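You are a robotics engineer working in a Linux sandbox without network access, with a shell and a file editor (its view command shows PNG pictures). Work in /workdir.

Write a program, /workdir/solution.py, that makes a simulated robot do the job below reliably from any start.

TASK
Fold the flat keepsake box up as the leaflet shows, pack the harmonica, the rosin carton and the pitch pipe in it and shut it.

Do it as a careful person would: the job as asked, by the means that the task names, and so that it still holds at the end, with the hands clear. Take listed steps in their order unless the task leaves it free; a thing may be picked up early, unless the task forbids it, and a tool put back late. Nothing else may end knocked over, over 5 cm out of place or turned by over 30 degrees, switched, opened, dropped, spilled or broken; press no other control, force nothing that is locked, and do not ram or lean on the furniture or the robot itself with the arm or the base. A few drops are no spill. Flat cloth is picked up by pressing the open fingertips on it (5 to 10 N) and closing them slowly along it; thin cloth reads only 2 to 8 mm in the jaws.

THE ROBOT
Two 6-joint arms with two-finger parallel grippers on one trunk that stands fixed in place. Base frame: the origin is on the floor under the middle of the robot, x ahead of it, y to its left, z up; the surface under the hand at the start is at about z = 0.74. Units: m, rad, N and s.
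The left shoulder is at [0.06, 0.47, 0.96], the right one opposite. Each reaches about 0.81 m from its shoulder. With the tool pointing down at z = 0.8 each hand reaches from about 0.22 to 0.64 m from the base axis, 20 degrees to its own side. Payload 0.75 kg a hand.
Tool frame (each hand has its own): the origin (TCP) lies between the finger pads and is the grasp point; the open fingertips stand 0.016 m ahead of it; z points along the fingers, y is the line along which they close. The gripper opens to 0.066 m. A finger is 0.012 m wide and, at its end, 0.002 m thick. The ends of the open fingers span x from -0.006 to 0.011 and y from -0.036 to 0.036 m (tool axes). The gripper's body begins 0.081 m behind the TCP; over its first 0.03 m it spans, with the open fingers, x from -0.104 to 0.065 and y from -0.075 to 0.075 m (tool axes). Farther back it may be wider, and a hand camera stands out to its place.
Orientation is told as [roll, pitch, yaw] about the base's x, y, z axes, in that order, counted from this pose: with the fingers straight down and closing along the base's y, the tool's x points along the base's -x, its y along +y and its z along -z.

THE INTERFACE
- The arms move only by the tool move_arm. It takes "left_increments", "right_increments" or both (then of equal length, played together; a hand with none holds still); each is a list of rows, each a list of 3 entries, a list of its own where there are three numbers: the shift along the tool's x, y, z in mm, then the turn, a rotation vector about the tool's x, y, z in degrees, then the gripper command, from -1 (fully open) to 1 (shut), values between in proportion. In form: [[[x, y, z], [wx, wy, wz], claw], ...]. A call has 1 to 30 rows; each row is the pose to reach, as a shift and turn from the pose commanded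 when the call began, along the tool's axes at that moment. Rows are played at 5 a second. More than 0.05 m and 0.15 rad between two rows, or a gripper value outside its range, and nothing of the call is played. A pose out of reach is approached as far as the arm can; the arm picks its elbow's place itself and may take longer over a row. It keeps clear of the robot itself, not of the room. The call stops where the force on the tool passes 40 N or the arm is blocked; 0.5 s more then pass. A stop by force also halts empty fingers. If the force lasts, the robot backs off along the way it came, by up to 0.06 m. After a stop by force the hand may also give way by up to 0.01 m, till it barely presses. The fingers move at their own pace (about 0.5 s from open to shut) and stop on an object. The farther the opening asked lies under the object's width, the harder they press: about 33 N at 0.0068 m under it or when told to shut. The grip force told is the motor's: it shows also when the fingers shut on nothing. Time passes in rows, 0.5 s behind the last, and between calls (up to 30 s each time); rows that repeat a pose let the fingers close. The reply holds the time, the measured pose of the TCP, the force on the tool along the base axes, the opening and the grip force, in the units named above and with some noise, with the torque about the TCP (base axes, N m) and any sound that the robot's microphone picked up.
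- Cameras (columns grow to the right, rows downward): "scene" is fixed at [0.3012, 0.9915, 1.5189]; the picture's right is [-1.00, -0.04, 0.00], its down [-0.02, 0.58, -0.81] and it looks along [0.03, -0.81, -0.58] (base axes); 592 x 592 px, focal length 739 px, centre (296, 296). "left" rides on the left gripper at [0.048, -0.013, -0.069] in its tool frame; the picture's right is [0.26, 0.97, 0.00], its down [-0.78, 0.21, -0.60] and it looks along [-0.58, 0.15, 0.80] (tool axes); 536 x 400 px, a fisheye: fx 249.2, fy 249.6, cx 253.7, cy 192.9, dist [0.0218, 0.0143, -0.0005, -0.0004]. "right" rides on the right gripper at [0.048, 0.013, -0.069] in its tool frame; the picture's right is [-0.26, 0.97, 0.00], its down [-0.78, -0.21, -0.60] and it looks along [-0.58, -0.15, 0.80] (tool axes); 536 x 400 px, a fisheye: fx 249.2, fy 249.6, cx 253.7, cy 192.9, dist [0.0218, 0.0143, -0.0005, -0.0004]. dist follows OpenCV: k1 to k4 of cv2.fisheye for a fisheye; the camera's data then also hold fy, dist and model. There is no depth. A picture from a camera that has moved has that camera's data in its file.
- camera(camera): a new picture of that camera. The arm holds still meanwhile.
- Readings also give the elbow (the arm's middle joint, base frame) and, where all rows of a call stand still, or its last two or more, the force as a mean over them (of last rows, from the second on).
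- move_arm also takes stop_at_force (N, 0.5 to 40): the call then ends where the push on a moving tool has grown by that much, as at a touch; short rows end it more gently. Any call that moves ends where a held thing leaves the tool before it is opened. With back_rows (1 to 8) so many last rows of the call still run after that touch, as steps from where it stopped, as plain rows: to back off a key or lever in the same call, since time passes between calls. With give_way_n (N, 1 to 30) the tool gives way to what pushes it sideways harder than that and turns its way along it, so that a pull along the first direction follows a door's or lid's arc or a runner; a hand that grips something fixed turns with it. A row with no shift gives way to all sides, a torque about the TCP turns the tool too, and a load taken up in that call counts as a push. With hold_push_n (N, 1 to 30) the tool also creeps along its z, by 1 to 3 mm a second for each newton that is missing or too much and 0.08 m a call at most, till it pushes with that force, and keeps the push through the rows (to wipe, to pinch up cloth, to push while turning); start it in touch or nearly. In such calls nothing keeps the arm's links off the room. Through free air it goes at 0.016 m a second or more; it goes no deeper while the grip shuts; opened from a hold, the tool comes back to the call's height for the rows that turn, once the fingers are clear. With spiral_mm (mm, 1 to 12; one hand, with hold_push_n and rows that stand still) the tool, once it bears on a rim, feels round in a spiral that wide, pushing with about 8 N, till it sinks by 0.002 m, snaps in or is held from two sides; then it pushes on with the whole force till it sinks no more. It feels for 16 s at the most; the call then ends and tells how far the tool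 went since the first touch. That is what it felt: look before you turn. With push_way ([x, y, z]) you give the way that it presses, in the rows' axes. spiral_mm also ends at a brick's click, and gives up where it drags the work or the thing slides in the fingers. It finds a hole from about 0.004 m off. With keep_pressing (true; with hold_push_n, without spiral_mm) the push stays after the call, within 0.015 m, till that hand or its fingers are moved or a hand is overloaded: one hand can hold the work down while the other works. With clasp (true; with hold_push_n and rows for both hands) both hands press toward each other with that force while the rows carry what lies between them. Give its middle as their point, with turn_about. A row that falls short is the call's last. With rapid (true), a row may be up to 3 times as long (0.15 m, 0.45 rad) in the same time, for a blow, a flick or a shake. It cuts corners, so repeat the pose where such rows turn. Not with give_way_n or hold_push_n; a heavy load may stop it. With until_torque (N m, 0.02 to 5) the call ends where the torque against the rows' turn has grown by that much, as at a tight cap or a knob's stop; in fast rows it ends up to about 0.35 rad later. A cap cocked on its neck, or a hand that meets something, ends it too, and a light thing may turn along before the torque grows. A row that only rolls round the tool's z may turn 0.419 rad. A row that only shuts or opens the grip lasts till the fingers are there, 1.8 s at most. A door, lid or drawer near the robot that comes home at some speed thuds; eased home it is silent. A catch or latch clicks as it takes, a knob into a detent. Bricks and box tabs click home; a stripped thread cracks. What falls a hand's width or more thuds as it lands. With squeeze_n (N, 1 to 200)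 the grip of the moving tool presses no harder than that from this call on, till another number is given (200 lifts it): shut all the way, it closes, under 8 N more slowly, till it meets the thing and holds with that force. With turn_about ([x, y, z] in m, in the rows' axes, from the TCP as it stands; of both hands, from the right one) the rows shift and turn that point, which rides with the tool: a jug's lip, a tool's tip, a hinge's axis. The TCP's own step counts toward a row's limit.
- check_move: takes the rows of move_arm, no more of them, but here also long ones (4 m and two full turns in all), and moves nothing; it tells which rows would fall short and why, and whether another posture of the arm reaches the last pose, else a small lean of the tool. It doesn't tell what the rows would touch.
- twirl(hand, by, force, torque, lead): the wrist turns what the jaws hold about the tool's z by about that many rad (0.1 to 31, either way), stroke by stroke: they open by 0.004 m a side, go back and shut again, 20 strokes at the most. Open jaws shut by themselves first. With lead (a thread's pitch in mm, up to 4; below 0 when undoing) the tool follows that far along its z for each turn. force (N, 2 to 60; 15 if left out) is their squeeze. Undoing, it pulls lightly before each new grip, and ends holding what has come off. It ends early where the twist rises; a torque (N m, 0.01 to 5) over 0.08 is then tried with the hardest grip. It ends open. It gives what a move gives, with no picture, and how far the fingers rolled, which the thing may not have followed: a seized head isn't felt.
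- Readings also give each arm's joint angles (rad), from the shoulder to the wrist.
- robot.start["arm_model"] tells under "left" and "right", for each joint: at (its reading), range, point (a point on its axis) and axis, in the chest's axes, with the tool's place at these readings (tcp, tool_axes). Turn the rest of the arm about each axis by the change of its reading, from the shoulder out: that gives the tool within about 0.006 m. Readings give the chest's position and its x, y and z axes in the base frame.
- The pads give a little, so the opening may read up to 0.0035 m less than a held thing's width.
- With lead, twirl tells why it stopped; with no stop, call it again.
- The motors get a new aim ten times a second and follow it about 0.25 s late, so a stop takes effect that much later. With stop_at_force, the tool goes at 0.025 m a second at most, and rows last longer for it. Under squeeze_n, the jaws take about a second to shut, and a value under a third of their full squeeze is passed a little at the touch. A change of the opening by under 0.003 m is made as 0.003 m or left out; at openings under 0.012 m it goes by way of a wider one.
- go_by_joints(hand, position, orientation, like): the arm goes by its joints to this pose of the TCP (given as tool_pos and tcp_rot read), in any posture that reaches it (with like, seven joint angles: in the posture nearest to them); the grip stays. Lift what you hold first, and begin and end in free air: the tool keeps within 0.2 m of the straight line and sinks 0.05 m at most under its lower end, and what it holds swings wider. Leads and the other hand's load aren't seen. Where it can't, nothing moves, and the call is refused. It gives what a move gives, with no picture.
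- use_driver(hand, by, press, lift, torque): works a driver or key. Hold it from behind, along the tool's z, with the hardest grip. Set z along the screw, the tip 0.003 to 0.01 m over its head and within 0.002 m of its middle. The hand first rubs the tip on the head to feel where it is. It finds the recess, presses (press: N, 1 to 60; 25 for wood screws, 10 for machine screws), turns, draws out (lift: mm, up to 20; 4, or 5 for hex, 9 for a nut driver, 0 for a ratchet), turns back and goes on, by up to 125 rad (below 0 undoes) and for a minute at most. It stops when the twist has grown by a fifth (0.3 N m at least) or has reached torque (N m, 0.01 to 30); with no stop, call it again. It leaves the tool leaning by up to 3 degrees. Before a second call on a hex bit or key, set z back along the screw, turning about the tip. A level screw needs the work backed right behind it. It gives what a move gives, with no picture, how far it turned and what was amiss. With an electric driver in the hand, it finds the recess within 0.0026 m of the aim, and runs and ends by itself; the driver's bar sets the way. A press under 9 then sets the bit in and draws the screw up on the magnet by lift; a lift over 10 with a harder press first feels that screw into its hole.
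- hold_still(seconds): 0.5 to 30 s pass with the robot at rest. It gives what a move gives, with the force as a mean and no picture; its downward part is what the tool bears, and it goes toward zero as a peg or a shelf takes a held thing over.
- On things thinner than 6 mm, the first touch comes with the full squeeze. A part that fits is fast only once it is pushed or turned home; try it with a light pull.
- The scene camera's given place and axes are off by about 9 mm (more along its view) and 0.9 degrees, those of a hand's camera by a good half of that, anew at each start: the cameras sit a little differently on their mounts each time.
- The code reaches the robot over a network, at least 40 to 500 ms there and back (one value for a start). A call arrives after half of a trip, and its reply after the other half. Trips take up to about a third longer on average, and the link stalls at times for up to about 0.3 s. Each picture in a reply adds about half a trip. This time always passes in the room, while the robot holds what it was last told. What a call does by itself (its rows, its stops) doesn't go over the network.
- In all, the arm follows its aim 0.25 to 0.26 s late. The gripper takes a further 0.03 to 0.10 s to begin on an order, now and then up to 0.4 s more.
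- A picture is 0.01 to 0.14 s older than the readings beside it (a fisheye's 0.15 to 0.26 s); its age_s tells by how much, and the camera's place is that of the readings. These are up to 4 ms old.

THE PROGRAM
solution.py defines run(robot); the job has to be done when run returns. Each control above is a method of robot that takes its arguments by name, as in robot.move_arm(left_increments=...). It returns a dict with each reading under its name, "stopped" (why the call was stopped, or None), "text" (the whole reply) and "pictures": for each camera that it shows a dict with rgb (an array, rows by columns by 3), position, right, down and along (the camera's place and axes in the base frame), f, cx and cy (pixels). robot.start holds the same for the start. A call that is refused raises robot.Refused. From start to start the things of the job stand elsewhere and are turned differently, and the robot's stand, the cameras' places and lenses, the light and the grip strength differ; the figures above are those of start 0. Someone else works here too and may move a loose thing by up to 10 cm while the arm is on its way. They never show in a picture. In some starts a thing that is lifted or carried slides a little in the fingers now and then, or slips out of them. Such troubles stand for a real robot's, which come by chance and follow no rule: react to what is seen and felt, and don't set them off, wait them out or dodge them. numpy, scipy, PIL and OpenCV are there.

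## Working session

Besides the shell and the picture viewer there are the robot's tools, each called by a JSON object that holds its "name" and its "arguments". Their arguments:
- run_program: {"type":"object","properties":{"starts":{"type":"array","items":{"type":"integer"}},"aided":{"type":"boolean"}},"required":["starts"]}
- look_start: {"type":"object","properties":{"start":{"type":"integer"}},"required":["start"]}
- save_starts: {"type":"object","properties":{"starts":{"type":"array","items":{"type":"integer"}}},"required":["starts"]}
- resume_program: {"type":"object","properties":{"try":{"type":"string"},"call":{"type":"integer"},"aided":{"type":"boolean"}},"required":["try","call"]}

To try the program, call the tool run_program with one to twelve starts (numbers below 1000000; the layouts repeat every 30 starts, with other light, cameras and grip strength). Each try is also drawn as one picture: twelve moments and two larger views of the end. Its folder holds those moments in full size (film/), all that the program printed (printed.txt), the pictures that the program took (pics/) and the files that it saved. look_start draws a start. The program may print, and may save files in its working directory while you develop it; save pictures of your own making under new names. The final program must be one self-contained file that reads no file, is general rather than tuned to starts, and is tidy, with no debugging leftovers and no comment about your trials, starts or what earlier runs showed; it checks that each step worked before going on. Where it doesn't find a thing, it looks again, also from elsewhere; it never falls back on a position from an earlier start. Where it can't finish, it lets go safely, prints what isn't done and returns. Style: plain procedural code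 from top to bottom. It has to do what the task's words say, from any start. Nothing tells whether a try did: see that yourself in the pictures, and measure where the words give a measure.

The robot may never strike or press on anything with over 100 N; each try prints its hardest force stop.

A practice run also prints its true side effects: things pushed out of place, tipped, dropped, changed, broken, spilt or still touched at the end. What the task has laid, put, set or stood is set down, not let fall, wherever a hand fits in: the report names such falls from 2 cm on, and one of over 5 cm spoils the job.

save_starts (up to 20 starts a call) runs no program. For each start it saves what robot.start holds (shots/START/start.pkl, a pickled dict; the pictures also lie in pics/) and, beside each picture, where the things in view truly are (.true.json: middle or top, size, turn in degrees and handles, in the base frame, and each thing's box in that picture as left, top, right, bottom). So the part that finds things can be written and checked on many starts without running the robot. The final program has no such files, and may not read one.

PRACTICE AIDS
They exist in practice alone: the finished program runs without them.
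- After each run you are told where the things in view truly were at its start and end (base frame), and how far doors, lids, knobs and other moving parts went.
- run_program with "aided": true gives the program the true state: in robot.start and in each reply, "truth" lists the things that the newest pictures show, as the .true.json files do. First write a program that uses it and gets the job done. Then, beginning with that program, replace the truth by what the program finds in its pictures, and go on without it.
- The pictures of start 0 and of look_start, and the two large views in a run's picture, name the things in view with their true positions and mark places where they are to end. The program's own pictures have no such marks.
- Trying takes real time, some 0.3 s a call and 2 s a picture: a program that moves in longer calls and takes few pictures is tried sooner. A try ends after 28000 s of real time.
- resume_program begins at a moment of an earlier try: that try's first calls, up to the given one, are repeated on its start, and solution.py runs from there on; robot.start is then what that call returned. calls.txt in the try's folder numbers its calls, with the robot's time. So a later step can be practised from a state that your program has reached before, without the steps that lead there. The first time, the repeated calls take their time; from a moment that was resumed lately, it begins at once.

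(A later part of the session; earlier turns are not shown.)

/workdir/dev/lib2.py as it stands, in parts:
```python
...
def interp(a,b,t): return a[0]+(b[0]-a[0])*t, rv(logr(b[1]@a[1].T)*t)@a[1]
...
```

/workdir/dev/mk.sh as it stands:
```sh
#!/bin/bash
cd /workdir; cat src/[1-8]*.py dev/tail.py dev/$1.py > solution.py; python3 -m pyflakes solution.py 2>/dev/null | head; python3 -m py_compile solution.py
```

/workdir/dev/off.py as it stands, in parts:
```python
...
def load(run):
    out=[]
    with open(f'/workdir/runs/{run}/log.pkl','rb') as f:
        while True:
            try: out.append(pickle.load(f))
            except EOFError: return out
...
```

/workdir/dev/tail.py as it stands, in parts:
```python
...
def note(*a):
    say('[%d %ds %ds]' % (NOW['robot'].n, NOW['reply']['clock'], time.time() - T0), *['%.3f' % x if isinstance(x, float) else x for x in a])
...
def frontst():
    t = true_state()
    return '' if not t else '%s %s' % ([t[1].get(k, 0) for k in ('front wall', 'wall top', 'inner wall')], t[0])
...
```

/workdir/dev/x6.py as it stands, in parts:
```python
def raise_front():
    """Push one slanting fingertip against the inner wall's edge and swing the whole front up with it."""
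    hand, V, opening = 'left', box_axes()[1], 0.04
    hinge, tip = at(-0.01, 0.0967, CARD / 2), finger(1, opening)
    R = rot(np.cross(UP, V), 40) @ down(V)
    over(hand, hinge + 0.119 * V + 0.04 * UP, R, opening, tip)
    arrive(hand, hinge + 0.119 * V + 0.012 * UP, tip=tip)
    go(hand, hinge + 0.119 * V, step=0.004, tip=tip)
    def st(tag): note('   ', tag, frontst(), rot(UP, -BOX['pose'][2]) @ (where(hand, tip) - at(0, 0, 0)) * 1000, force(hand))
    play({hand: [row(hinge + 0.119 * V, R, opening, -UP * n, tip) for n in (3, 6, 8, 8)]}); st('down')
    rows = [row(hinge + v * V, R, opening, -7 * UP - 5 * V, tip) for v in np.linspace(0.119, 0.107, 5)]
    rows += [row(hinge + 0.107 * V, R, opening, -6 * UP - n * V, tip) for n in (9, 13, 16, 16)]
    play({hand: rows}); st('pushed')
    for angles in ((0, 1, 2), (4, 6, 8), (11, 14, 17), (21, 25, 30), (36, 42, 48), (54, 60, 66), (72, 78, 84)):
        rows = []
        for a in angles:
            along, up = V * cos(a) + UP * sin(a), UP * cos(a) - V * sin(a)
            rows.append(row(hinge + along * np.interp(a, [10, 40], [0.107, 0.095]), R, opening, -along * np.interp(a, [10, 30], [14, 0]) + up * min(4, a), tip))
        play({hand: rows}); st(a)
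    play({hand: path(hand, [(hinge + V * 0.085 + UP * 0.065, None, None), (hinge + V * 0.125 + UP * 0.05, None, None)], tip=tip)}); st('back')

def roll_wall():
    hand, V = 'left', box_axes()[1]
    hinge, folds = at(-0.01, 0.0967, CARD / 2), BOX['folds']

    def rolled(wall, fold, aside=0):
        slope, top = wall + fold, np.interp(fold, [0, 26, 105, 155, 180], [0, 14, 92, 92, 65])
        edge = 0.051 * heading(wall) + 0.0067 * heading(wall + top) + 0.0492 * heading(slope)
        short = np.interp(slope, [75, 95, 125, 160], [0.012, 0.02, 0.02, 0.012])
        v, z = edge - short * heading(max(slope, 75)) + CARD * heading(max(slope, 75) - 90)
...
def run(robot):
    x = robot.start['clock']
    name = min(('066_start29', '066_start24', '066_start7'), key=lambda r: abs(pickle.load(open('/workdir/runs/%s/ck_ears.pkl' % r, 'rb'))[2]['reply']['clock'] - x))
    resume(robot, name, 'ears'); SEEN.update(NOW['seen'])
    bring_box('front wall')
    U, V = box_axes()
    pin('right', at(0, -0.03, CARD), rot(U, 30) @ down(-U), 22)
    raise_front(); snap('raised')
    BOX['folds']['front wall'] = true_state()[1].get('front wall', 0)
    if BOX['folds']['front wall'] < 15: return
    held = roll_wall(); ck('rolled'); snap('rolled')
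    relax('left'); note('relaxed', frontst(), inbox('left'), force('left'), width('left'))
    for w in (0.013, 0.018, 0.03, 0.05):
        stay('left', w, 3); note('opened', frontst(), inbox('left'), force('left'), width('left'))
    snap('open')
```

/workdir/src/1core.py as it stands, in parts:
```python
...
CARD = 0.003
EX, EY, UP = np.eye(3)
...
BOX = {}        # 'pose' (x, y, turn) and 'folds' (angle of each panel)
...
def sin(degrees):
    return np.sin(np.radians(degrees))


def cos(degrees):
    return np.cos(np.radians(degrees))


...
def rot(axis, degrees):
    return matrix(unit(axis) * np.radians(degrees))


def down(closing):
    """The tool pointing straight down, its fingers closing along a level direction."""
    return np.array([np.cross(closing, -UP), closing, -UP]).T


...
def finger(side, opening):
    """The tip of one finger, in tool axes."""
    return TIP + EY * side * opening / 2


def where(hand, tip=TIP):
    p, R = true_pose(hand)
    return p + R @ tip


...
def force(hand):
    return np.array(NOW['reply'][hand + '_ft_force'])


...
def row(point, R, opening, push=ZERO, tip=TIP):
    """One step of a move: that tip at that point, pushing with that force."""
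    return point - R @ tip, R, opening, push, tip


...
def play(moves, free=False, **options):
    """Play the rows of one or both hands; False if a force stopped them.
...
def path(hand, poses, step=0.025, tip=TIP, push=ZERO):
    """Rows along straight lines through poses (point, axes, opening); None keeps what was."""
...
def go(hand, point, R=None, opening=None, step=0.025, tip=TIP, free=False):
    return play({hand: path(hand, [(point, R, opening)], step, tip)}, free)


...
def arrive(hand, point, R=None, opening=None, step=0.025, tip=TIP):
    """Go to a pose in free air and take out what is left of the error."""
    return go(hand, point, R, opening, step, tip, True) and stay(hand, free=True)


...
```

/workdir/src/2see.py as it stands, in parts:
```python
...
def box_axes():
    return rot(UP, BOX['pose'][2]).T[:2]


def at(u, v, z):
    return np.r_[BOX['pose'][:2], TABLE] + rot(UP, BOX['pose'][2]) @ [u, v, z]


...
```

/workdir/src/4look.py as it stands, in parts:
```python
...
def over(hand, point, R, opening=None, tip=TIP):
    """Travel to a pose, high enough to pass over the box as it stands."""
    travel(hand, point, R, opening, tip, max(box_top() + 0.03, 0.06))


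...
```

```bash
cd /workdir; cat runs/068_start29/notes.txt | cut -c1-220
```

```text
[818 1471s 20s] look 0.86 [ 0.318 -0.153 -0.151] [ 0.674  2.586 -0.151] 
[832 1496s 51s]     down [0, 0, 0] [ 0.318 -0.156  0.   ] [ -8.109 215.622   1.013] [ 1.5 -1.3  2.8]
[833 1498s 56s]     pushed [0, 0, 0] [ 0.318 -0.156  0.   ] [-29.66  185.488   6.875] [-1.9  3.6  1.2]
[834 1500s 58s]     2 [0, 0, 0] [ 0.318 -0.156  0.   ] [-24.985 181.761  16.281] [ 2.7 -4.3 -7.3]
[835 1501s 60s]     8 [0, 0, 0] [ 0.318 -0.156  0.   ] [-26.805 182.     24.203] [ 1.6 -2.2 -8.2]
[836 1502s 62s]     17 [0, 0, 0] [ 0.318 -0.156  0.   ] [-23.608 183.739  32.973] [ 0.8  0.9 -7. ]
[837 1504s 64s]     30 [0, 0, 0] [ 0.318 -0.156  0.   ] [-13.628 177.763  52.714] [-1.  -0.5 -6.5]
[838 1505s 66s]     48 [0, 0, 0] [ 0.318 -0.156  0.   ] [-13.931 154.191  75.423] [ 0.  -0.3 -7.7]
[839 1506s 69s]     66 [0, 0, 0] [ 0.318 -0.156  0.   ] [-16.663 128.232  91.609] [-6.7  9.4  1.8]
[840 1508s 71s]     84 [0, 0, 0] [ 0.318 -0.156  0.   ] [-17.717 101.564  99.141] [-7.4 11.1  1.4]
[841 1510s 75s]     back [0, 0, 0] [ 0.318 -0.156  0.   ] [ -8.749 220.251  50.476] [ 7.1 -7.8 -6.5]
```

```bash
cd /workdir; python3 - <<'EOF'
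s=open('dev/x6.py').read()
i=s.index('def raise_front'); j=s.index('def roll_wall')
s=s[:i]+'''def raise_front():
    """Push one slanting fingertip against the inner wall's edge and swing the whole front up with it."""
    hand, V, opening = 'left', box_axes()[1], 0.04
    hinge, tip = at(-0.01, 0.0967, CARD / 2), finger(1, opening)
    def R(lean): return rot(np.cross(UP, V), lean) @ down(V)
    def st(tag): note('   ', tag, frontst(), rot(UP, -BOX['pose'][2]) @ (where(hand, tip) - at(0, 0, 0)) * 1000, force(hand))
    over(hand, hinge + 0.116 * V + 0.04 * UP, R(25), opening, tip)
    arrive(hand, hinge + 0.116 * V + 0.012 * UP, tip=tip); st('above')
    go(hand, hinge + 0.116 * V, step=0.004, tip=tip); st('at')
    for n in (8, 16, 22):
        play({hand: [row(hinge + 0.116 * V, R(25), opening, -UP * n, tip)] * 2}); st('down %d' % n)
    hinge[2] = where(hand, tip)[2]
    for v, n, z in ((0.116, 4, 12), (0.112, 8, 12), (0.108, 8, 12), (0.106, 10, 12), (0.106, 14, 12), (0.106, 16, 8), (0.106, 16, 3)):
        play({hand: [row(hinge + v * V, R(25), opening, -z * UP - n * V, tip)] * 2}); st('slide %.3f %d %d' % (v, n, z))
    for angles in ((0, 1, 2), (4, 6, 8), (11, 14, 17), (21, 25, 30), (36, 42, 48), (54, 60, 66), (72, 78, 84)):
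        rows = []
        for a in angles:
            along, up = V * cos(a) + UP * sin(a), UP * cos(a) - V * sin(a)
            rows.append(row(hinge + along * np.interp(a, [10, 40], [0.106, 0.095]), R(min(40, 25 + a)), opening, -along * np.interp(a, [10, 30], [14, 0]) + up * min(4, a), tip))
        play({hand: rows}); st(a)
    play({hand: path(hand, [(hinge + V * 0.085 + UP * 0.065, None, None), (hinge + V * 0.125 + UP * 0.05, None, None)], tip=tip)}); st('back')

'''+s[j:]
open('dev/x6.py','w').write(s)
EOF
dev/mk.sh x6
```

```text
(no output)
```

{"name": "resume_program", "arguments": {"try": "066_start29", "call": 807, "aided": true}}

```text
start 29: the program ran to its end; ended at 1518 s after 43 calls; force stops 1, the hardest at 40 N; side effects: flat box is still touched; picture: runs/069_start29/film.png
truly, at the start (base frame, m): flat keepsake box middle [0.396, -0.224, 0.741], turned 149.0 degrees; harmonica middle [0.529, 0.191, 0.749], turned -8.0 degrees; flat keepsake box inside top [0.395, -0.226, 0.743], turned 149.0 degrees; rosin carton middle [0.288, 0.107, 0.749], turned 131.0 degrees; pitch pipe middle [0.398, 0.121, 0.748], turned -25.0 degrees; flat keepsake box left side middle [0.496, -0.284, 0.741], turned to 0.0 degrees (shut 90.0, open 0.0); flat keepsake box back wall middle [0.333, -0.33, 0.741], turned to -0.0 degrees (shut 90.0, open 0.0); flat keepsake box left back ear middle [0.434, -0.389, 0.741], turned to 0.0 degrees (shut 90.0, open 0.0); flat keepsake box front wall middle [0.458, -0.119, 0.741], turned to -0.0 degrees (shut 90.0, open 0.0); flat keepsake box right side middle [0.295, -0.165, 0.741], turned to 0.0 degrees (shut 90.0, open 0.0); flat keepsake box left front ear middle [0.559, -0.179, 0.741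], turned to -0.0 degrees (shut 90.0, open 0.0); flat keepsake box wall top middle [0.473, -0.094, 0.741], turned to -0.0 degrees (shut 90.0, open 0.0); flat keepsake box right back ear middle [0.233, -0.269, 0.741], turned to 0.0 degrees (shut 90.0, open 0.0); flat keepsake box inner wall middle [0.487, -0.07, 0.741], turned to 0.0 degrees (shut 90.0, open 0.0); flat keepsake box right front ear middle [0.357, -0.059, 0.741], turned to -0.0 degrees (shut 90.0, open 0.0); flat keepsake box lid middle [0.273, -0.43, 0.741], turned to 0.0 degrees (shut 90.0, open 0.0)
truly, at the end (base frame, m): flat keepsake box middle [0.32, -0.166, 0.742], turned 180.0 degrees; harmonica middle [0.529, 0.191, 0.749], turned -8.0 degrees; flat keepsake box inside top [0.32, -0.168, 0.743], turned 180.0 degrees; rosin carton middle [0.299, 0.212, 0.749], turned 90.0 degrees; pitch pipe middle [0.398, 0.121, 0.748], turned -25.0 degrees; flat keepsake box right back ear middle [0.255, -0.253, 0.768], turned to 102.8 degrees (shut 90.0, open 0.0); flat keepsake box left back ear middle [0.386, -0.257, 0.77], turned to 95.4 degrees (shut 90.0, open 0.0); flat keepsake box inner wall middle [0.32, 0.014, 0.743], turned to 0.3 degrees (shut 90.0, open 0.0); flat keepsake box back wall middle [0.32, -0.288, 0.742], turned to 0.0 degrees (shut 90.0, open 0.0); flat keepsake box left side middle [0.414, -0.166, 0.767], turned to 84.5 degrees (shut 90.0, open 0.0); flat keepsake box right side middle [0.227, -0.166, 0.767], turned to 86.9 degrees (shut 90.0, open 0.0); flat keepsake box wall top middle [0.32, -0.015, 0.742], turned to 0.4 degrees (shut 90.0, open 0.0); flat keepsake box front wall middle [0.32, -0.044, 0.742], turned to 0.5 degrees (shut 90.0, open 0.0); flat keepsake box right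 front ear middle [0.256, -0.067, 0.769], turned to 79.1 degrees (shut 90.0, open 0.0); flat keepsake box left front ear middle [0.386, -0.067, 0.77], turned to 78.8 degrees (shut 90.0, open 0.0); flat keepsake box lid middle [0.32, -0.405, 0.741], turned to -0.0 degrees (shut 90.0, open 0.0)
truly, parts that move: flat keepsake box left side turns from 90 (shut) to 0 (open) degrees: 0 at the start, 0 to 89.8 on the way, 84.5 at the end; flat keepsake box back wall turns from 90 (shut) to 0 (open) degrees: -0 at the start, -0 to 0.2 on the way, 0 at the end; flat keepsake box left back ear turns from 90 (shut) to 0 (open) degrees: 0 at the start, 0 to 95.7 on the way, 95.4 at the end; flat keepsake box front wall turns from 90 (shut) to 0 (open) degrees: -0 at the start, -0.9 to 0.9 on the way, 0.5 at the end; flat keepsake box right side turns from 90 (shut) to 0 (open) degrees: 0 at the start, 0 to 87.1 on the way, 86.9 at the end; flat keepsake box left front ear turns from 90 (shut) to 0 (open) degrees: -0 at the start, -0 to 79 on the way, 78.8 at the end; flat keepsake box wall top turns from 90 (shut) to 0 (open) degrees: -0 at the start, -0 to 0.4 on the way, 0.4 at the end; flat keepsake box right back ear turns from 90 (shut) to 0 (open) degrees: 0 at the start, 0 to 103.2 on the way, 102.8 at the end
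```

```bash
cd /workdir; cat runs/069_start29/notes.txt | cut -c1-220
```

```text
[818 1471s 29s] look 0.87 [ 0.319 -0.156 -0.108] [ 0.257  2.626 -0.108] 
[830 1492s 59s]     above [0, 0, 0] [ 0.319 -0.159  0.   ] [ -8.765 212.025  13.477] [ 2.2 -3.2 -7. ]
[831 1494s 62s]     at [0, 0, 0] [ 0.319 -0.159  0.   ] [-10.107 212.491   2.167] [-5.9  7.3  4.6]
[832 1495s 64s]     down 8 [0, 0, 0] [ 0.319 -0.159  0.   ] [ -9.708 212.16    1.634] [-0.6  0.8  3.1]
[833 1496s 67s]     down 16 [0, 0, 0] [ 0.319 -0.159  0.   ] [-10.116 212.707   1.101] [-3.7  3.8  7.8]
[834 1497s 69s]     down 22 [0, 0, 0] [ 0.319 -0.159  0.   ] [-10.115 212.8     0.961] [-1.1  2.2 14.3]
[835 1498s 72s]     slide 0.116 4 12 [0, 0, 0] [ 0.319 -0.159  0.   ] [-10.085 212.292   1.164] [-1.   6.1  9.3]
[836 1499s 74s]     slide 0.112 8 12 [0, 0, 0] [ 0.319 -0.159  0.   ] [-14.135 203.212   1.346] [-6.4 11.2  4.8]
[837 1500s 77s]     slide 0.108 8 12 [0, 0, 0] [ 0.319 -0.159  0.   ] [-14.281 202.065   1.553] [-10.6  20.8  10.9]
[838 1502s 81s]     slide 0.106 10 12 [0, 0, 0] [ 0.319 -0.159  0.   ] [-14.022 201.62    1.696] [-12.6  24.9  11.6]
[839 1503s 84s]     slide 0.106 14 12 [0, 0, 0] [ 0.319 -0.159  0.   ] [-13.813 201.095   2.001] [-4.8 20.8 12. ]
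[840 1504s 89s]     slide 0.106 16 8 [0, 0, 0] [ 0.319 -0.16   0.   ] [-13.59  199.776   1.891] [-2.8 19.4  9.1]
[841 1506s 92s]     slide 0.106 16 3 [0, 0, 0] [ 0.32 -0.16  0.  ] [-13.527 199.488   2.013] [-6.  23.1 -1.4]
   ODD 842 ['stopped in row 3 (right hand): the force on the tool passed its limit at 40 N (the readings are from after the stop); the commanded pose is now the measured one'] [[-6.4, 7.3, 1.7], [-3.2, -3.1, 11.5]]
[842 1507s 96s]     2 [1, 0, 0] [ 0.32  -0.165  0.   ] [-12.799 198.808   4.062] [-6.4  7.3  1.7]
[843 1509s 100s]     8 [0, 0, 0] [ 0.32  -0.166  0.   ] [-23.828 173.567  31.484] [ 7.9 -9.6 -7.6]
[844 1510s 103s]     17 [0, 0, 0] [ 0.32  -0.166  0.   ] [-20.568 174.452  42.196] [ 7.  -8.8 -6.6]
[845 1511s 105s]     30 [0, 0, 0] [ 0.32  -0.166  0.   ] [-10.746 171.683  60.82 ] [-0.2 -0.3 -6.8]
[846 1512s 108s]     48 [0, 0, 0] [ 0.32  -0.166  0.   ] [-11.776 146.977  83.72 ] [-0.3 -0.6 -7.6]
[847 1514s 111s]     66 [0, 0, 0] [ 0.32  -0.166  0.   ] [-15.055 122.108 100.708] [-6.7 10.4  2.3]
[848 1515s 113s]     84 [0, 0, 0] [ 0.32  -0.166  0.   ] [-16.774  94.115 107.724] [-7.2 10.9  1.6]
[849 1517s 117s]     back [0, 0, 0] [ 0.32  -0.166  0.   ] [ -8.055 214.58   59.063] [ 8.2 -8.4 -7.1]
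```

```bash
cd /workdir; python3 - <<'EOF'
s=open('dev/x6.py').read()
i=s.index('def raise_front'); j=s.index('def roll_wall')
s=s[:i]+'''def raise_front():
    """Push one slanting fingertip against the inner wall's edge and swing the whole front up with it."""
    hand, V, opening = 'left', box_axes()[1], 0.04
    hinge, tip = at(-0.01, 0.0967, CARD / 2), finger(1, opening)
    def R(lean): return rot(np.cross(UP, V), lean) @ down(V)
    def st(tag): note('   ', tag, frontst(), rot(UP, -BOX['pose'][2]) @ (where(hand, tip) - at(0, 0, 0)) * 1000, force(hand), force('right'))
    over(hand, hinge + 0.116 * V + 0.04 * UP, R(25), opening, tip)
    arrive(hand, hinge + 0.116 * V + 0.012 * UP, tip=tip)
    go(hand, hinge + 0.116 * V, step=0.004, tip=tip)
    play({hand: [row(hinge + 0.116 * V, R(25), opening, -UP * n, tip) for n in (6, 12, 18, 22)]}); st('down')
    hinge[2] = where(hand, tip)[2]
    play({hand: [row(hinge + v * V, R(25), opening, -12 * UP - n * V, tip) for v, n in ((0.116, 4), (0.113, 7), (0.11, 7), (0.107, 7), (0.105, 7))]}); st('slid')
    length = (where(hand, tip) - hinge) @ V
    for angles in ((0, 0.3, 0.6), (1, 2, 3), (4, 6, 8), (11, 14, 17), (21, 25, 30), (36, 42, 48), (54, 60, 66), (72, 78, 84)):
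        rows = []
        for a in angles:
            along, up = V * cos(a) + UP * sin(a), UP * cos(a) - V * sin(a)
            rows.append(row(hinge + along * (length - np.interp(a, [10, 40], [0, 0.011])), R(min(40, 25 + a)), opening, -along * np.interp(a, [10, 30], [9, 0]) + up * np.interp(a, [0, 1, 12], [-6, 0, 4]), tip))
        play({hand: rows}); st(a)
    play({hand: path(hand, [(hinge + V * 0.085 + UP * 0.065, None, None), (hinge + V * 0.125 + UP * 0.05, None, None)], tip=tip)}); st('back')

'''+s[j:]
s=s.replace("down(-U), 22)","down(-U), 17)")
open('dev/x6.py','w').write(s)
EOF
dev/mk.sh x6
```

```text
(no output)
```

{"name": "resume_program", "arguments": {"try": "066_start29", "call": 807, "aided": true}}

```text
start 29: the program ran to its end; ended at 1509 s after 35 calls; force stops 0; side effects: flat box is still touched; picture: runs/070_start29/film.png
truly, at the start (base frame, m): flat keepsake box middle [0.396, -0.224, 0.741], turned 149.0 degrees; harmonica middle [0.529, 0.191, 0.749], turned -8.0 degrees; flat keepsake box inside top [0.395, -0.226, 0.743], turned 149.0 degrees; rosin carton middle [0.288, 0.107, 0.749], turned 131.0 degrees; pitch pipe middle [0.398, 0.121, 0.748], turned -25.0 degrees; flat keepsake box left side middle [0.496, -0.284, 0.741], turned to 0.0 degrees (shut 90.0, open 0.0); flat keepsake box back wall middle [0.333, -0.33, 0.741], turned to -0.0 degrees (shut 90.0, open 0.0); flat keepsake box left back ear middle [0.434, -0.389, 0.741], turned to 0.0 degrees (shut 90.0, open 0.0); flat keepsake box front wall middle [0.458, -0.119, 0.741], turned to -0.0 degrees (shut 90.0, open 0.0); flat keepsake box right side middle [0.295, -0.165, 0.741], turned to 0.0 degrees (shut 90.0, open 0.0);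 flat keepsake box left front ear middle [0.559, -0.179, 0.741], turned to -0.0 degrees (shut 90.0, open 0.0); flat keepsake box wall top middle [0.473, -0.094, 0.741], turned to -0.0 degrees (shut 90.0, open 0.0); flat keepsake box right back ear middle [0.233, -0.269, 0.741], turned to 0.0 degrees (shut 90.0, open 0.0); flat keepsake box inner wall middle [0.487, -0.07, 0.741], turned to 0.0 degrees (shut 90.0, open 0.0); flat keepsake box right front ear middle [0.357, -0.059, 0.741], turned to -0.0 degrees (shut 90.0, open 0.0); flat keepsake box lid middle [0.273, -0.43, 0.741], turned to 0.0 degrees (shut 90.0, open 0.0)
truly, at the end (base frame, m): flat keepsake box middle [0.318, -0.16, 0.741], turned 180.0 degrees; harmonica middle [0.529, 0.191, 0.749], turned -8.0 degrees; flat keepsake box inside top [0.318, -0.161, 0.743], turned 180.0 degrees; rosin carton middle [0.299, 0.212, 0.749], turned 90.0 degrees; pitch pipe middle [0.398, 0.121, 0.748], turned -25.0 degrees; flat keepsake box inner wall middle [0.319, 0.02, 0.742], turned to 0.0 degrees (shut 90.0, open 0.0); flat keepsake box right back ear middle [0.253, -0.246, 0.768], turned to 103.0 degrees (shut 90.0, open 0.0); flat keepsake box left back ear middle [0.383, -0.25, 0.77], turned to 95.5 degrees (shut 90.0, open 0.0); flat keepsake box back wall middle [0.318, -0.282, 0.741], turned to 0.0 degrees (shut 90.0, open 0.0); flat keepsake box left side middle [0.412, -0.16, 0.767], turned to 84.5 degrees (shut 90.0, open 0.0); flat keepsake box right side middle [0.225, -0.159, 0.767], turned to 87.0 degrees (shut 90.0, open 0.0); flat keepsake box wall top middle [0.319, -0.008, 0.742], turned to -0.1 degrees (shut 90.0, open 0.0); flat keepsake box front wall middle [0.319, -0.037, 0.742],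 turned to 0.1 degrees (shut 90.0, open 0.0); flat keepsake box right front ear middle [0.255, -0.061, 0.768], turned to 79.2 degrees (shut 90.0, open 0.0); flat keepsake box left front ear middle [0.384, -0.061, 0.77], turned to 78.9 degrees (shut 90.0, open 0.0); flat keepsake box lid middle [0.317, -0.399, 0.741], turned to -0.0 degrees (shut 90.0, open 0.0)
truly, parts that move: flat keepsake box left side turns from 90 (shut) to 0 (open) degrees: 0 at the start, 0 to 89.1 on the way, 84.5 at the end; flat keepsake box back wall turns from 90 (shut) to 0 (open) degrees: -0 at the start, -0.4 to 0.2 on the way, 0 at the end; flat keepsake box left back ear turns from 90 (shut) to 0 (open) degrees: 0 at the start, 0 to 95.7 on the way, 95.5 at the end; flat keepsake box front wall turns from 90 (shut) to 0 (open) degrees: -0 at the start, -0.9 to 2.7 on the way, 0.1 at the end; flat keepsake box right side turns from 90 (shut) to 0 (open) degrees: 0 at the start, 0 to 87.1 on the way, 87 at the end; flat keepsake box left front ear turns from 90 (shut) to 0 (open) degrees: -0 at the start, -0 to 79 on the way, 78.9 at the end; flat keepsake box wall top turns from 90 (shut) to 0 (open) degrees: -0 at the start, -0.1 to 4 on the way, -0.1 at the end; flat keepsake box right back ear turns from 90 (shut) to 0 (open) degrees: 0 at the start, 0 to 103.2 on the way, 103 at the end
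```

```bash
cd /workdir; cat runs/070_start29/notes.txt | cut -c1-220
```

```text
[818 1471s 37s] look 0.87 [ 0.318 -0.152 -0.022] [ 1.312  2.848 -0.022] 
[831 1494s 81s]     down [0, 0, 0] [ 0.317 -0.155  0.   ] [ -9.83  213.141   0.556] [ 2.1 -3.1 14.3] [ 1.8  2.5 13.6]
[832 1496s 85s]     slid [0, 0, 0] [ 0.317 -0.156  0.   ] [-14.58  201.244   1.732] [-12.6  23.7  13.2] [ 0.9  1.1 16.4]
[833 1497s 89s]     0.600 [0, 0, 0] [ 0.318 -0.158  0.   ] [-12.251 198.636   2.682] [2.2 4.6 0.6] [ 0.8 -2.5 18. ]
[834 1498s 93s]     3 [1, 0, 0] [ 0.318 -0.159  0.   ] [-11.435 198.145   3.514] [ 7.8 -4.3 -8.6] [ 0.3 -2.  18.3]
[835 1500s 97s]     8 [3, 4, 4] [ 0.318 -0.16   0.   ] [-11.619 196.955  13.241] [ 8.4 -0.1 -8.2] [ 0.  -2.4 20.3]
[836 1501s 101s]     17 [0, 0, 0] [ 0.318 -0.16   0.   ] [-16.508 183.112  34.323] [ 6.5 -8.4 -7.7] [-0.2 -3.1 19.6]
[837 1502s 104s]     30 [0, 0, 0] [ 0.318 -0.16   0.   ] [-10.973 176.589  52.022] [-0.1  0.4 -8.2] [-0.6 -1.6 18.8]
[838 1504s 106s]     48 [0, 0, 0] [ 0.318 -0.16   0.   ] [-14.182 152.763  73.751] [-0.6  0.8 -6.9] [-1.  -2.6 19.6]
[839 1505s 109s]     66 [0, 0, 0] [ 0.318 -0.16   0.   ] [-15.824 127.145  90.   ] [-7.7  8.9  1.9] [-0.5 -1.7 19.7]
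[840 1506s 112s]     84 [0, 0, 0] [ 0.318 -0.16   0.   ] [-17.791  99.891  97.197] [-7.6 10.   1.7] [-1.5 -2.4 19.3]
[841 1508s 116s]     back [0, 0, 0] [ 0.318 -0.16   0.   ] [ -7.696 219.854  50.048] [ 7.  -8.4 -7.4] [ 0.  -3.3 18.9]
```

```bash
cd /workdir; ls shots/0 shots/0/pics | head -20; python3 - <<'EOF'
import json,glob
f=glob.glob('/workdir/shots/0/**/*scene*.true.json',recursive=True)[0]
d=json.load(open(f))
for x in (d if isinstance(d,list) else d.get('things',d)):
    if any(k in x['name'] for k in ('inner','top','front wall','tab','slot')) or x['name']=='flat keepsake box': print(x)
EOF
grep -il "click" runs/*/printed.txt runs/*/notes.txt runs/*/calls.txt 2>/dev/null | head; ls runs | tr '\n' ' '
```

```text
shots/0:
pics
start.pkl

shots/0/pics:
000_left.json
000_left.png
000_left.true.json
000_right.json
000_right.png
000_right.true.json
000_scene.json
000_scene.png
000_scene.true.json
{'name': 'flat keepsake box', 'centre': [0.373, -0.141, 0.741], 'size': [0.183, 0.193, 0.003], 'yaw': 159.0, 'tilt': 0, 'foot_top_z': [0.74, 0.743], 'box': [224, 240, 357, 317]}
{'name': 'flat keepsake box front wall', 'centre': [0.416, -0.027, 0.741], 'moves': 'turns', 'axis': [0.94, -0.35, 0.0], 'pivot': [0.407, -0.051, 0.741], 'now': -0.0, 'shut_open': [90.0, 0.0], 'box': [209, 293, 319, 335]}
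{'name': 'flat keepsake box wall top', 'centre': [0.427, 0.0, 0.741], 'moves': 'turns', 'axis': [0.94, -0.35, 0.0], 'pivot': [0.425, -0.003, 0.741], 'now': -0.0, 'shut_open': [90.0, 0.0], 'box': [209, 309, 306, 336]}
{'name': 'flat keepsake box inner wall', 'centre': [0.437, 0.027, 0.741], 'handles': [[0.443, 0.043, 0.741]], 'moves': 'turns', 'axis': [0.94, -0.35, 0.0], 'pivot': [0.428, 0.003, 0.741], 'now': 0.0, 'shut_open': [90.0, 0.0], 'box': [197, 312, 305, 354]}
runs/049_start19/printed.txt
003_start0 004_start0 005_start19 006_start16 006_start19 007_start19 008_start19 009_start19 010_start19 011_start19 012_start19 013_start19 014_start19 015_start19 016_start19 017_start19 018_start19 019_start19 020_start19 021_start19 022_start19 023_start19 024_start19 025_start19 026_start19 027_start19 028_start19 029_start19 030_start19 031_start19 032_start19 033_start19 034_start19 035_start19 036_start19 037_start19 038_start19 039_start19 040_start19 041_start19 042_start19 043_start19 044_start19 045_start19 046_start19 047_start19 048_start19 049_start19 050_start19 051_start19 052_start19 053_start19 054_start19 055_start19 056_start19 057_start19 058_start19 059_start19 060_start19 061_start19 062_start19 063_start19 064_start1 064_start21 064_start24 064_start27 064_start5 064_start9 065_start12 065_start24 065_start29 065_start3 065_start7 065_start9 066_start12 066_start24 066_start29 066_start3 066_start7 066_start9 067_start29 068_start29 069_start29 070_start29 
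```

View /workdir/runs/067_start29/s_rolled.png

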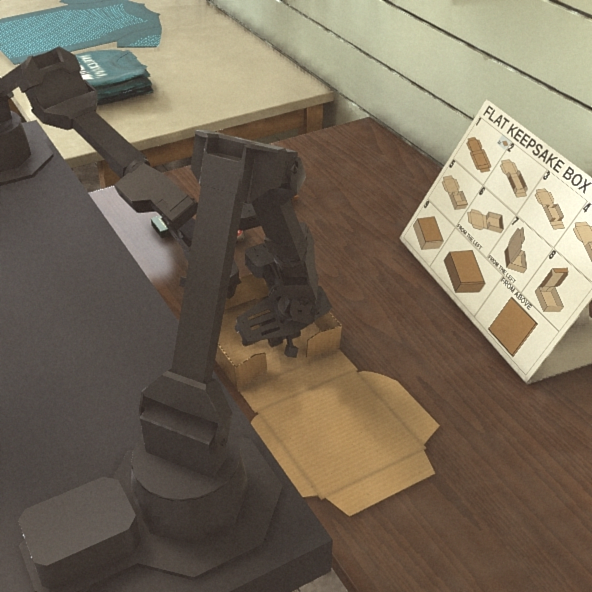

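```bash
cd /workdir; for r in 044 045 046 047 048 049 050 051; do echo "== $r"; cat runs/${r}_start19/printed.txt | cut -c1-200 | tail -22; done | head -190
```

```text
== 044
7 35: 0 6 36 ears 79 79 sides 85 err [ 1.1 -1.   1.8] w0 f25 [-1.3, 3.8, -6.5] [0.315, -0.16, 0.741]
20 48: 13 11 44 ears 79 79 sides 85 err [ 1.2  0.6 -1.4] w0 f25 [0.4, 2.1, -2.6] [0.315, -0.16, 0.741]
36 48: 28 13 48 ears 79 79 sides 85 err [ 1.   0.4 -1.9] w10 f0 [-2.1, 5.4, -2.6] [0.315, -0.16, 0.741]
52 48: 48 11 43 ears 81 80 sides 83 err [ 0.6 -0.   1.6] w21 f0 [-5.3, 11.0, 3.2] [0.315, -0.16, 0.741]
68 48: 64 10 42 ears 84 84 sides 81 err [-0.6 -0.9  1.4] w32 f0 [-4.7, 9.4, 4.9] [0.315, -0.16, 0.741]
85 48: 82 9 41 ears 88 88 sides 81 err [-0.4 -2.   2.4] w44 f1 [-5.6, 10.3, 4.0] [0.315, -0.16, 0.741]
90 60: 90 11 44 ears 91 91 sides 81 err [-0.3 -2.7  3.4] w48 f1 [-4.0, 8.6, 7.0] [0.315, -0.16, 0.741]
90 78: 91 13 58 ears 92 92 sides 81 err [-0.5 -4.2  4.4] w55 f2 [-3.8, 6.1, 8.2] [0.315, -0.16, 0.741]
90 96: 89 13 79 ears 89 89 sides 81 err [-0.4 -2.3  2.6] w59 f2 [-4.6, 6.5, 6.8] [0.315, -0.16, 0.741]
90 114: 89 12 102 ears 90 90 sides 81 err [-0.1  0.2  0.2] w50 f2 [-5.0, 8.1, 7.2] [0.315, -0.16, 0.741]
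90 132: 91 13 106 ears 91 91 sides 82 err [ 0.4 -3.3  6.8] w42 f4 [-4.4, 5.3, 13.2] [0.315, -0.16, 0.741]
90 150: 89 19 112 ears 90 90 sides 83 err [ 0.  -5.1  9.5] w34 f14 [-4.7, 6.9, 14.1] [0.315, -0.16, 0.741]
90 168: 89 28 116 ears 90 90 sides 85 err [ 0.1 -6.7 10.3] w26 f27 [1.2, -7.5, 13.4] [0.315, -0.16, 0.741]
90 180: 90 39 118 ears 90 90 sides 86 err [-0.1 -7.2  9.7] w19 f26 [7.1, -18.7, 11.8] [0.315, -0.16, 0.741]
fw=90 iw=123 lbe=79 lfe=90 ls=87 rbe=79 rfe=90 rs=87 wt=53 | [0.315, -0.16, 0.741] -179.0 0 0.0106
CHECKPOINT rolled 494
fw=51 iw=70 lbe=79 lfe=83 ls=85 rbe=79 rfe=83 rs=85 wt=25 | [0.315, -0.16, 0.741] -179.0 0
== 045
0 fw=90 iw=123 lbe=79 lfe=90 ls=87 rbe=79 rfe=90 rs=87 wt=53 | [0.315, - tip [-1.4 -7.  20.9] w10.6 f32 [-3.2, 7.0, 1.5]
N10 fw=90 iw=122 lbe=79 lfe=90 ls=88 rbe=79 rfe=90 rs=88 wt=55 | [0.315, - tip [-1.3 -6.5 21.1] w10.4 f32 [-2.1, 6.1, 5.2]
N20 fw=90 iw=122 lbe=79 lfe=90 ls=88 rbe=79 rfe=90 rs=88 wt=56 | [0.315, - tip [-1.4 -6.3 21.2] w10.4 f31 [-1.0, 3.1, 12.9]
N30 fw=90 iw=121 lbe=79 lfe=90 ls=88 rbe=79 rfe=90 rs=88 wt=57 | [0.315, - tip [-1.3 -6.2 21.2] w10.2 f32 [-1.6, 2.7, 21.5]
N38 fw=90 iw=121 lbe=79 lfe=90 ls=88 rbe=79 rfe=90 rs=88 wt=58 | [0.315, - tip [-1.3 -6.1 21.1] w10.4 f31 [7.6, -16.7, 26.9]
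t5 fw=90 iw=120 lbe=79 lfe=90 ls=88 rbe=79 rfe=90 rs=88 wt=60 | [0.315, - tip [-1.3 -5.7 20.1] w8.6 f27 [-3.3, 8.3, 16.9]
10 unreachable left [317.4 -69.4 778.6] [ 1.2  1.2  0.5 -0.1  1.5  1.1]
15 unreachable left [317.4 -70.8 778.5] [ 1.2  1.4  0.1 -0.1  1.7  1.1]
10 unreachable left [317.4 -69.4 778.6] [ 1.2  1.2  0.5 -0.1  1.5  1.1]
t0 fw=90 iw=119 lbe=79 lfe=90 ls=88 rbe=79 rfe=90 rs=88 wt=59 | [0.314, - tip [-2.3 -5.6 19.9] w10.4 f32 [10.5, -26.3, 15.3]
t-10 fw=90 iw=113 lbe=79 lfe=90 ls=88 rbe=79 rfe=90 rs=88 wt=57 | [0.312, - tip [-4.2 -5.4 19.5] w15.6 f32 [7.6, -24.3, 16.2]
t-20 fw=89 iw=107 lbe=79 lfe=89 ls=88 rbe=79 rfe=89 rs=88 wt=55 | [0.311, - tip [-4.9 -5.1 19.3] w22.2 f32 [13.2, -29.7, 15.9]
t-10 fw=90 iw=112 lbe=79 lfe=90 ls=88 rbe=79 rfe=90 rs=88 wt=58 | [0.31, -0 tip [-5.2 -3.2 17.6] w16.2 f30 [-0.7, -0.8, 16.6]
t0 fw=90 iw=119 lbe=79 lfe=90 ls=88 rbe=79 rfe=90 rs=88 wt=60 | [0.31, -0 tip [-5.  -0.9 15.4] w10.0 f31 [-7.6, 16.9, 20.0]
== 046
above bw=-3 fw=90 iw=119 lbe=79 ls=88 lid=-1 rbe=79 rs=88 wt=61 | [0.316, -0 tip [58.7  9.4 69. ] w8.4 f25 [-5.9, -4.8, 2.2]
on bw=-3 fw=90 iw=119 lbe=79 ls=88 lid=-1 rbe=79 rs=88 wt=61 | [0.316, -0 tip [59.5  9.3 56. ] w8.4 f26 [-5.9, -5.8, 3.8]
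loose bw=-2 fw=90 iw=119 lbe=79 ls=88 lid=-1 rbe=79 rs=88 wt=55 | [0.318, -0 tip [59.8  9.3 55.3] w12.2 f5 [-4.7, -5.1, 5.4]
N8 bw=-2 fw=90 iw=119 lbe=79 ls=88 lid=-1 rbe=79 rs=88 wt=55 | [0.318, -0 tip [58.   7.1 52.6] w12.2 f4 [-2.6, -1.9, 2.1]
N14 bw=-1 fw=90 iw=119 lbe=79 ls=88 lid=-1 rbe=79 rs=88 wt=55 | [0.317, -0 tip [58.   6.7 52. ] w12.0 f4 [1.8, 0.4, 6.9]
N20 bw=-1 fw=90 iw=119 lbe=79 ls=88 rbe=79 rs=88 wt=57 | [0.317, -0.161, 0 tip [57.5  6.1 51.6] w11.8 f3 [-1.3, -1.7, 12.8]
N26 fw=90 iw=115 lbe=79 ls=88 rbe=79 rs=88 wt=62 | [0.317, -0.161, 0.742]  tip [57.3  5.2 51.3] w12.0 f5 [1.2, 0.9, 17.1]
N32 fw=90 iw=108 lbe=79 ls=88 rbe=79 rs=88 wt=69 | [0.317, -0.161, 0.742]  tip [57.5  4.7 50.5] w12.2 f4 [2.9, 1.8, 22.1]
N38 fw=90 iw=108 lbe=79 ls=88 rbe=79 rs=88 wt=69 | [0.317, -0.161, 0.741]  tip [57.5  4.6 50.5] w12.4 f5 [0.1, 1.2, 27.6]
CHECKPOINT pressed 512
open fw=90 iw=108 lbe=79 ls=88 rbe=79 rs=88 wt=70 | [0.317, -0.161, 0.741]  tip [57.5  4.4 50.4] w30.4 f0 [-0.1, 0.8, 28.4]
STOPPED stopped in row 4 (right hand): the force on the tool passed its limit at 40 N (the reading [-0.8, -1.8, 2.3]
off bw=2 fw=85 iw=88 lbe=79 ls=88 lid=2 rbe=79 rs=88 wt=44 | [0.319, -0.16 tip [54.  -5.4 91.2] w30.8 f1 [-0.8, -1.8, 2.3]
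STOPPED stopped in row 1 (left hand): the held thing left the tool; the commanded pose is now the  [2.9, -5.5, 0.1]
end fw=52 iw=71 lbe=78 llw=1 ls=85 rbe=79 rs=85 wt=39 | [0.321, -0.185, 0. tip [55.4 -5.7 91.9] w31.2 f0 [1.3, -0.5, -0.3]
== 047
sq10 90.2 69.4 107.9 88.3 tip [57.3  4.4 50.4] w12.0 f11 [1.4, 2.4, 26.5]
sq20 90.0 69.6 107.8 88.3 tip [57.3  4.5 50.4] w11.6 f18 [1.5, 2.2, 26.8]
sq33 89.7 70.1 107.4 88.3 tip [57.2  4.5 50.4] w11.2 f32 [1.3, 2.8, 26.9]
N20 89.7 70.0 107.6 88.3 tip [57.   4.2 50.4] w11.2 f32 [4.0, 1.8, 15.7]
N30 89.7 70.0 107.7 88.3 tip [57.1  4.5 50.5] w11.0 f32 [1.7, 0.7, 20.9]
N38 89.7 70.0 107.8 88.3 tip [57.1  4.5 50.4] w10.8 f32 [4.8, 4.6, 27.0]
N44 89.8 69.9 108.0 88.3 tip [56.9  4.3 50.4] w10.8 f32 [3.0, 5.1, 31.7]
N20 89.8 69.9 108.1 88.3 tip [56.8  4.3 50.7] w10.8 f32 [4.1, 4.9, 16.4]
N44 89.8 69.9 108.2 88.3 tip [56.7  4.1 50.8] w10.8 f32 [9.7, 9.2, 32.6]
CHECKPOINT pressed 524
open 89.7 70.3 107.8 88.3 tip [56.6  3.  50.4] w29.8 f0 [6.7, 5.4, 35.8]
up 88.1 56.3 97.4 87.6 tip [55.2  3.3 57.4] w29.8 f0 [7.6, 7.2, -8.7]
off 88.0 55.6 96.5 87.6 tip [ 56.2 -56.9  76.3] w29.8 f1 [8.2, 5.3, -7.7]
end 86.5 49.9 90.6 87.6 tip [ 55.8 -57.1  76.2] w30.2 f1 [6.5, 4.9, -7.7]
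== 048
90 114: 89 11 102 ears 90 90 sides 81 err [-1.3 -0.2  0.6] w48 f1 [-4.9, 8.7, 5.8] [0.315, -0.16, 0.741]
90 132: 91 12 106 ears 91 91 sides 82 err [-1.2 -3.2  6.6] w40 f2 [-2.2, 6.0, 13.0] [0.315, -0.16, 0.741]
90 150: 89 19 112 ears 90 90 sides 83 err [-1.4 -5.1 10. ] w33 f16 [-4.4, 9.7, 15.1] [0.315, -0.16, 0.741]
90 168: 89 27 114 ears 90 90 sides 85 err [-1.5 -7.7 11.2] w27 f30 [-2.1, 5.6, 14.6] [0.315, -0.16, 0.741]
90 180: 90 38 117 ears 90 90 sides 86 err [-1.9 -7.7 11.1] w20 f28 [-1.8, 2.4, 11.9] [0.315, -0.16, 0.741]
fw=91 iw=122 lbe=79 lfe=90 ls=88 rfe=90 rs=88 wt=56 | [0.315, -0.16, 0.741] -179.0 0 0.0084
CHECKPOINT rolled 496
r 90.6 56.4 122.4 87.5 tip [   3.4 -126.     2.4] w8.4 f24 [0.8, 1.1, 19.3]
above 90.5 59.8 119.7 87.9 tip [58.5  4.2 67.1] w8.2 f24 [11.2, 1.5, -6.6]
on 90.5 59.9 119.5 87.9 tip [57.2  7.1 59.4] w8.2 f24 [6.0, -3.6, 4.2]
loose 90.5 60.0 119.5 87.9 tip [57.2  7.4 59.3] w8.2 f24 [6.6, -3.6, 4.5]
N8 90.5 60.0 119.4 87.9 tip [55.7  6.7 58. ] w8.2 f23 [8.2, -0.3, 5.2]
N14 90.5 60.1 119.4 87.9 tip [54.7  5.1 55.8] w8.2 f23 [10.2, 0.3, 4.7]
N20 90.5 60.1 119.3 88.0 tip [53.5  3.3 51.9] w8.2 f23 [10.1, -1.1, 10.7]
N26 90.5 60.3 119.2 88.0 tip [53.1  3.  52. ] w8.2 f23 [10.2, 1.6, 14.5]
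N32 90.5 60.7 118.8 88.0 tip [52.6  2.4 51.9] w8.2 f23 [10.2, 1.9, 19.0]
N38 90.5 62.3 117.3 88.0 tip [52.2  1.6 51.9] w8.2 f23 [9.9, 1.8, 24.1]
CHECKPOINT pressed 512
open 90.5 71.6 76.1 88.4 tip [52.   0.9 50.6] w50.0 f0 [9.7, 1.3, 24.4]
up 86.9 53.0 89.0 87.3 tip [45.3  3.  55.8] w50.0 f0 [11.7, 8.1, -11.2]
off 59.0 37.7 71.4 85.6 tip [ 30.7 -47.9  74.2] w49.8 f0 [7.5, 6.0, -7.6]
end 51.9 37.7 70.4 84.8 tip [ 30.  -48.3  74.1] w49.8 f0 [7.5, 5.7, -8.9]
== 049
above 90.5 59.9 119.6 87.9 tip [64.4 -7.6 65.9] w8.4 f24 [-7.0, -13.2, 5.0]
on 90.5 60.1 119.4 87.9 tip [62.8 -7.  54.9] w8.4 f23 [3.1, -5.2, 5.4]
loose 90.5 59.1 120.3 87.9 tip [61.9 -6.4 53. ] w8.4 f13 [2.7, -4.1, 4.1]
N8 90.5 59.7 119.7 88.0 tip [61.9 -6.4 52.8] w8.4 f14 [-7.2, -12.5, 5.2]
N14 90.5 60.2 119.3 88.0 tip [62.  -6.5 52.8] w8.4 f13 [-1.7, -7.3, 10.5]
N20 90.5 60.7 118.8 88.0 tip [62.  -6.5 52.8] w8.4 f14 [9.3, 1.9, 16.8]
N26 90.4 61.8 117.8 88.0 tip [62.1 -6.7 52.8] w8.4 f13 [7.6, 2.1, 23.3]
N32 90.4 65.4 114.4 88.1 tip [62.1 -7.  52.5] w8.6 f14 [-0.6, -4.9, 28.7]
N38 90.3 77.0 103.4 88.7 tip [62.  -7.8 51.6] w8.8 f15 [6.6, 2.6, 33.2]
CHECKPOINT pressed 515
open 90.5 88.0 92.5 89.1 tip [62.2 -8.2 50.4] w50.4 f0 [4.9, 2.8, 31.2]
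up 89.4 87.7 91.5 89.2 tip [58.1 -5.6 54.3] w50.4 f0 [10.6, 8.3, -6.7]
off 89.4 87.7 91.5 89.2 tip [ 71.7 -58.1  73.1] w50.4 f0 [12.1, 9.5, -5.7]
end 89.4 87.7 91.5 89.2 tip [ 71.1 -58.4  73. ] w50.4 f0 [11.9, 8.5, -5.8]
CHECKPOINT clicked 520
== 050
  File "solution.py", line 217, in shift
    travel(h,P+[0,0,0.05],R(th),claw(0.045)); go(h,P,step=0.012,free=True); settle(h,1); stay(h,1,5,squeeze_n=12)
    ~~~~~~^^^^^^^^^^^^^^^^^^^^^^^^^^^^^^^^^^
  File "solution.py", line 156, in travel
    rows=path(h,[(np.r_[here[:2],z],None)],a['g'],tip); q0=ik(a['m'],rows[-1][0]-a['base'],rows[-1][1],a['qd']+a['dq'])[0]; top=np.r_[p[:2],z]; q1=solve(h,top-R@tip,R)
                                                                                                                                                   ~~~~~^^^^^^^^^^^^^^^
  File "solution.py", line 150, in solve
    q,ok=ik(m,p-a['base'],R,[np.arctan2(d[1],d[0])*m['ax'][0][2]+m['at'][0]-np.arctan2(*(m['tcp']-m['pt'][0])[1::-1])*m['ax'][0][2],0.5,1.3,0,1.3,q6])
         ~~^^^^^^^^^^^^^^^^^^^^^^^^^^^^^^^^^^^^^^^^^^^^^^^^^^^^^^^^^^^^^^^^^^^^^^^^^^^^^^^^^^^^^^^^^^^^^^^^^^^^^^^^^^^^^^^^^^^^^^^^^^^^^^^^^^^^^^^^^^^
  File "solution.py", line 30, in ik
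    pp,RR,Jc=fk(m,q); e=np.r_[p-pp,logr(R@RR.T)]
                                   ~~~~^^^^^^^^
  File "solution.py", line 15, in logr
    def logr(R): return Rot.from_matrix(R).as_rotvec()
                        ~~~~~~~~~~~~~~~^^^
  File "scipy/spatial/transform/_rotation.pyx", line 1159, in scipy.spatial.transform._rotation.Rotation.from_matrix
    u, s, vh = gufunc(a, signature=signature)
               ~~~~~~^^^^^^^^^^^^^^^^^^^^^^^^
    raise LinAlgError("SVD did not converge")
numpy.linalg.LinAlgError: SVD did not converge
== 051
  File "solution.py", line 218, in shift
    travel(h,P+[0,0,0.05],R(th),claw(0.045)); go(h,P,step=0.012,free=True); settle(h,1); stay(h,1,5,squeeze_n=12)
    ~~~~~~^^^^^^^^^^^^^^^^^^^^^^^^^^^^^^^^^^
  File "solution.py", line 156, in travel
    rows=path(h,[(np.r_[here[:2],z],None)],a['g'],tip); q0=ik(a['m'],rows[-1][0]-a['base'],rows[-1][1],a['qd']+a['dq'])[0]; top=np.r_[p[:2],z]; q1=solve(h,top-R@tip,R)
                                                                                                                                                   ~~~~~^^^^^^^^^^^^^^^
  File "solution.py", line 150, in solve
    q,ok=ik(m,p-a['base'],R,[np.arctan2(d[1],d[0])*m['ax'][0][2]+m['at'][0]-np.arctan2(*(m['tcp']-m['pt'][0])[1::-1])*m['ax'][0][2],0.5,1.3,0,1.3,q6])
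         ~~^^^^^^^^^^^^^^^^^^^^^^^^^^^^^^^^^^^^^^^^^^^^^^^^^^^^^^^^^^^^^^^^^^^^^^^^^^^^^^^^^^^^^^^^^^^^^^^^^^^^^^^^^^^^^^^^^^^^^^^^^^^^^^^^^^^^^^^^^^^
  File "solution.py", line 30, in ik
    pp,RR,Jc=fk(m,q); e=np.r_[p-pp,logr(R@RR.T)]
                                   ~~~~^^^^^^^^
  File "solution.py", line 15, in logr
    def logr(R): return Rot.from_matrix(R).as_rotvec()
                        ~~~~~~~~~~~~~~~^^^
  File "scipy/spatial/transform/_rotation.pyx", line 1159, in scipy.spatial.transform._rotation.Rotation.from_matrix
    u, s, vh = gufunc(a, signature=signature)
               ~~~~~~^^^^^^^^^^^^^^^^^^^^^^^^
    raise LinAlgError("SVD did not converge")
numpy.linalg.LinAlgError: SVD did not converge
```

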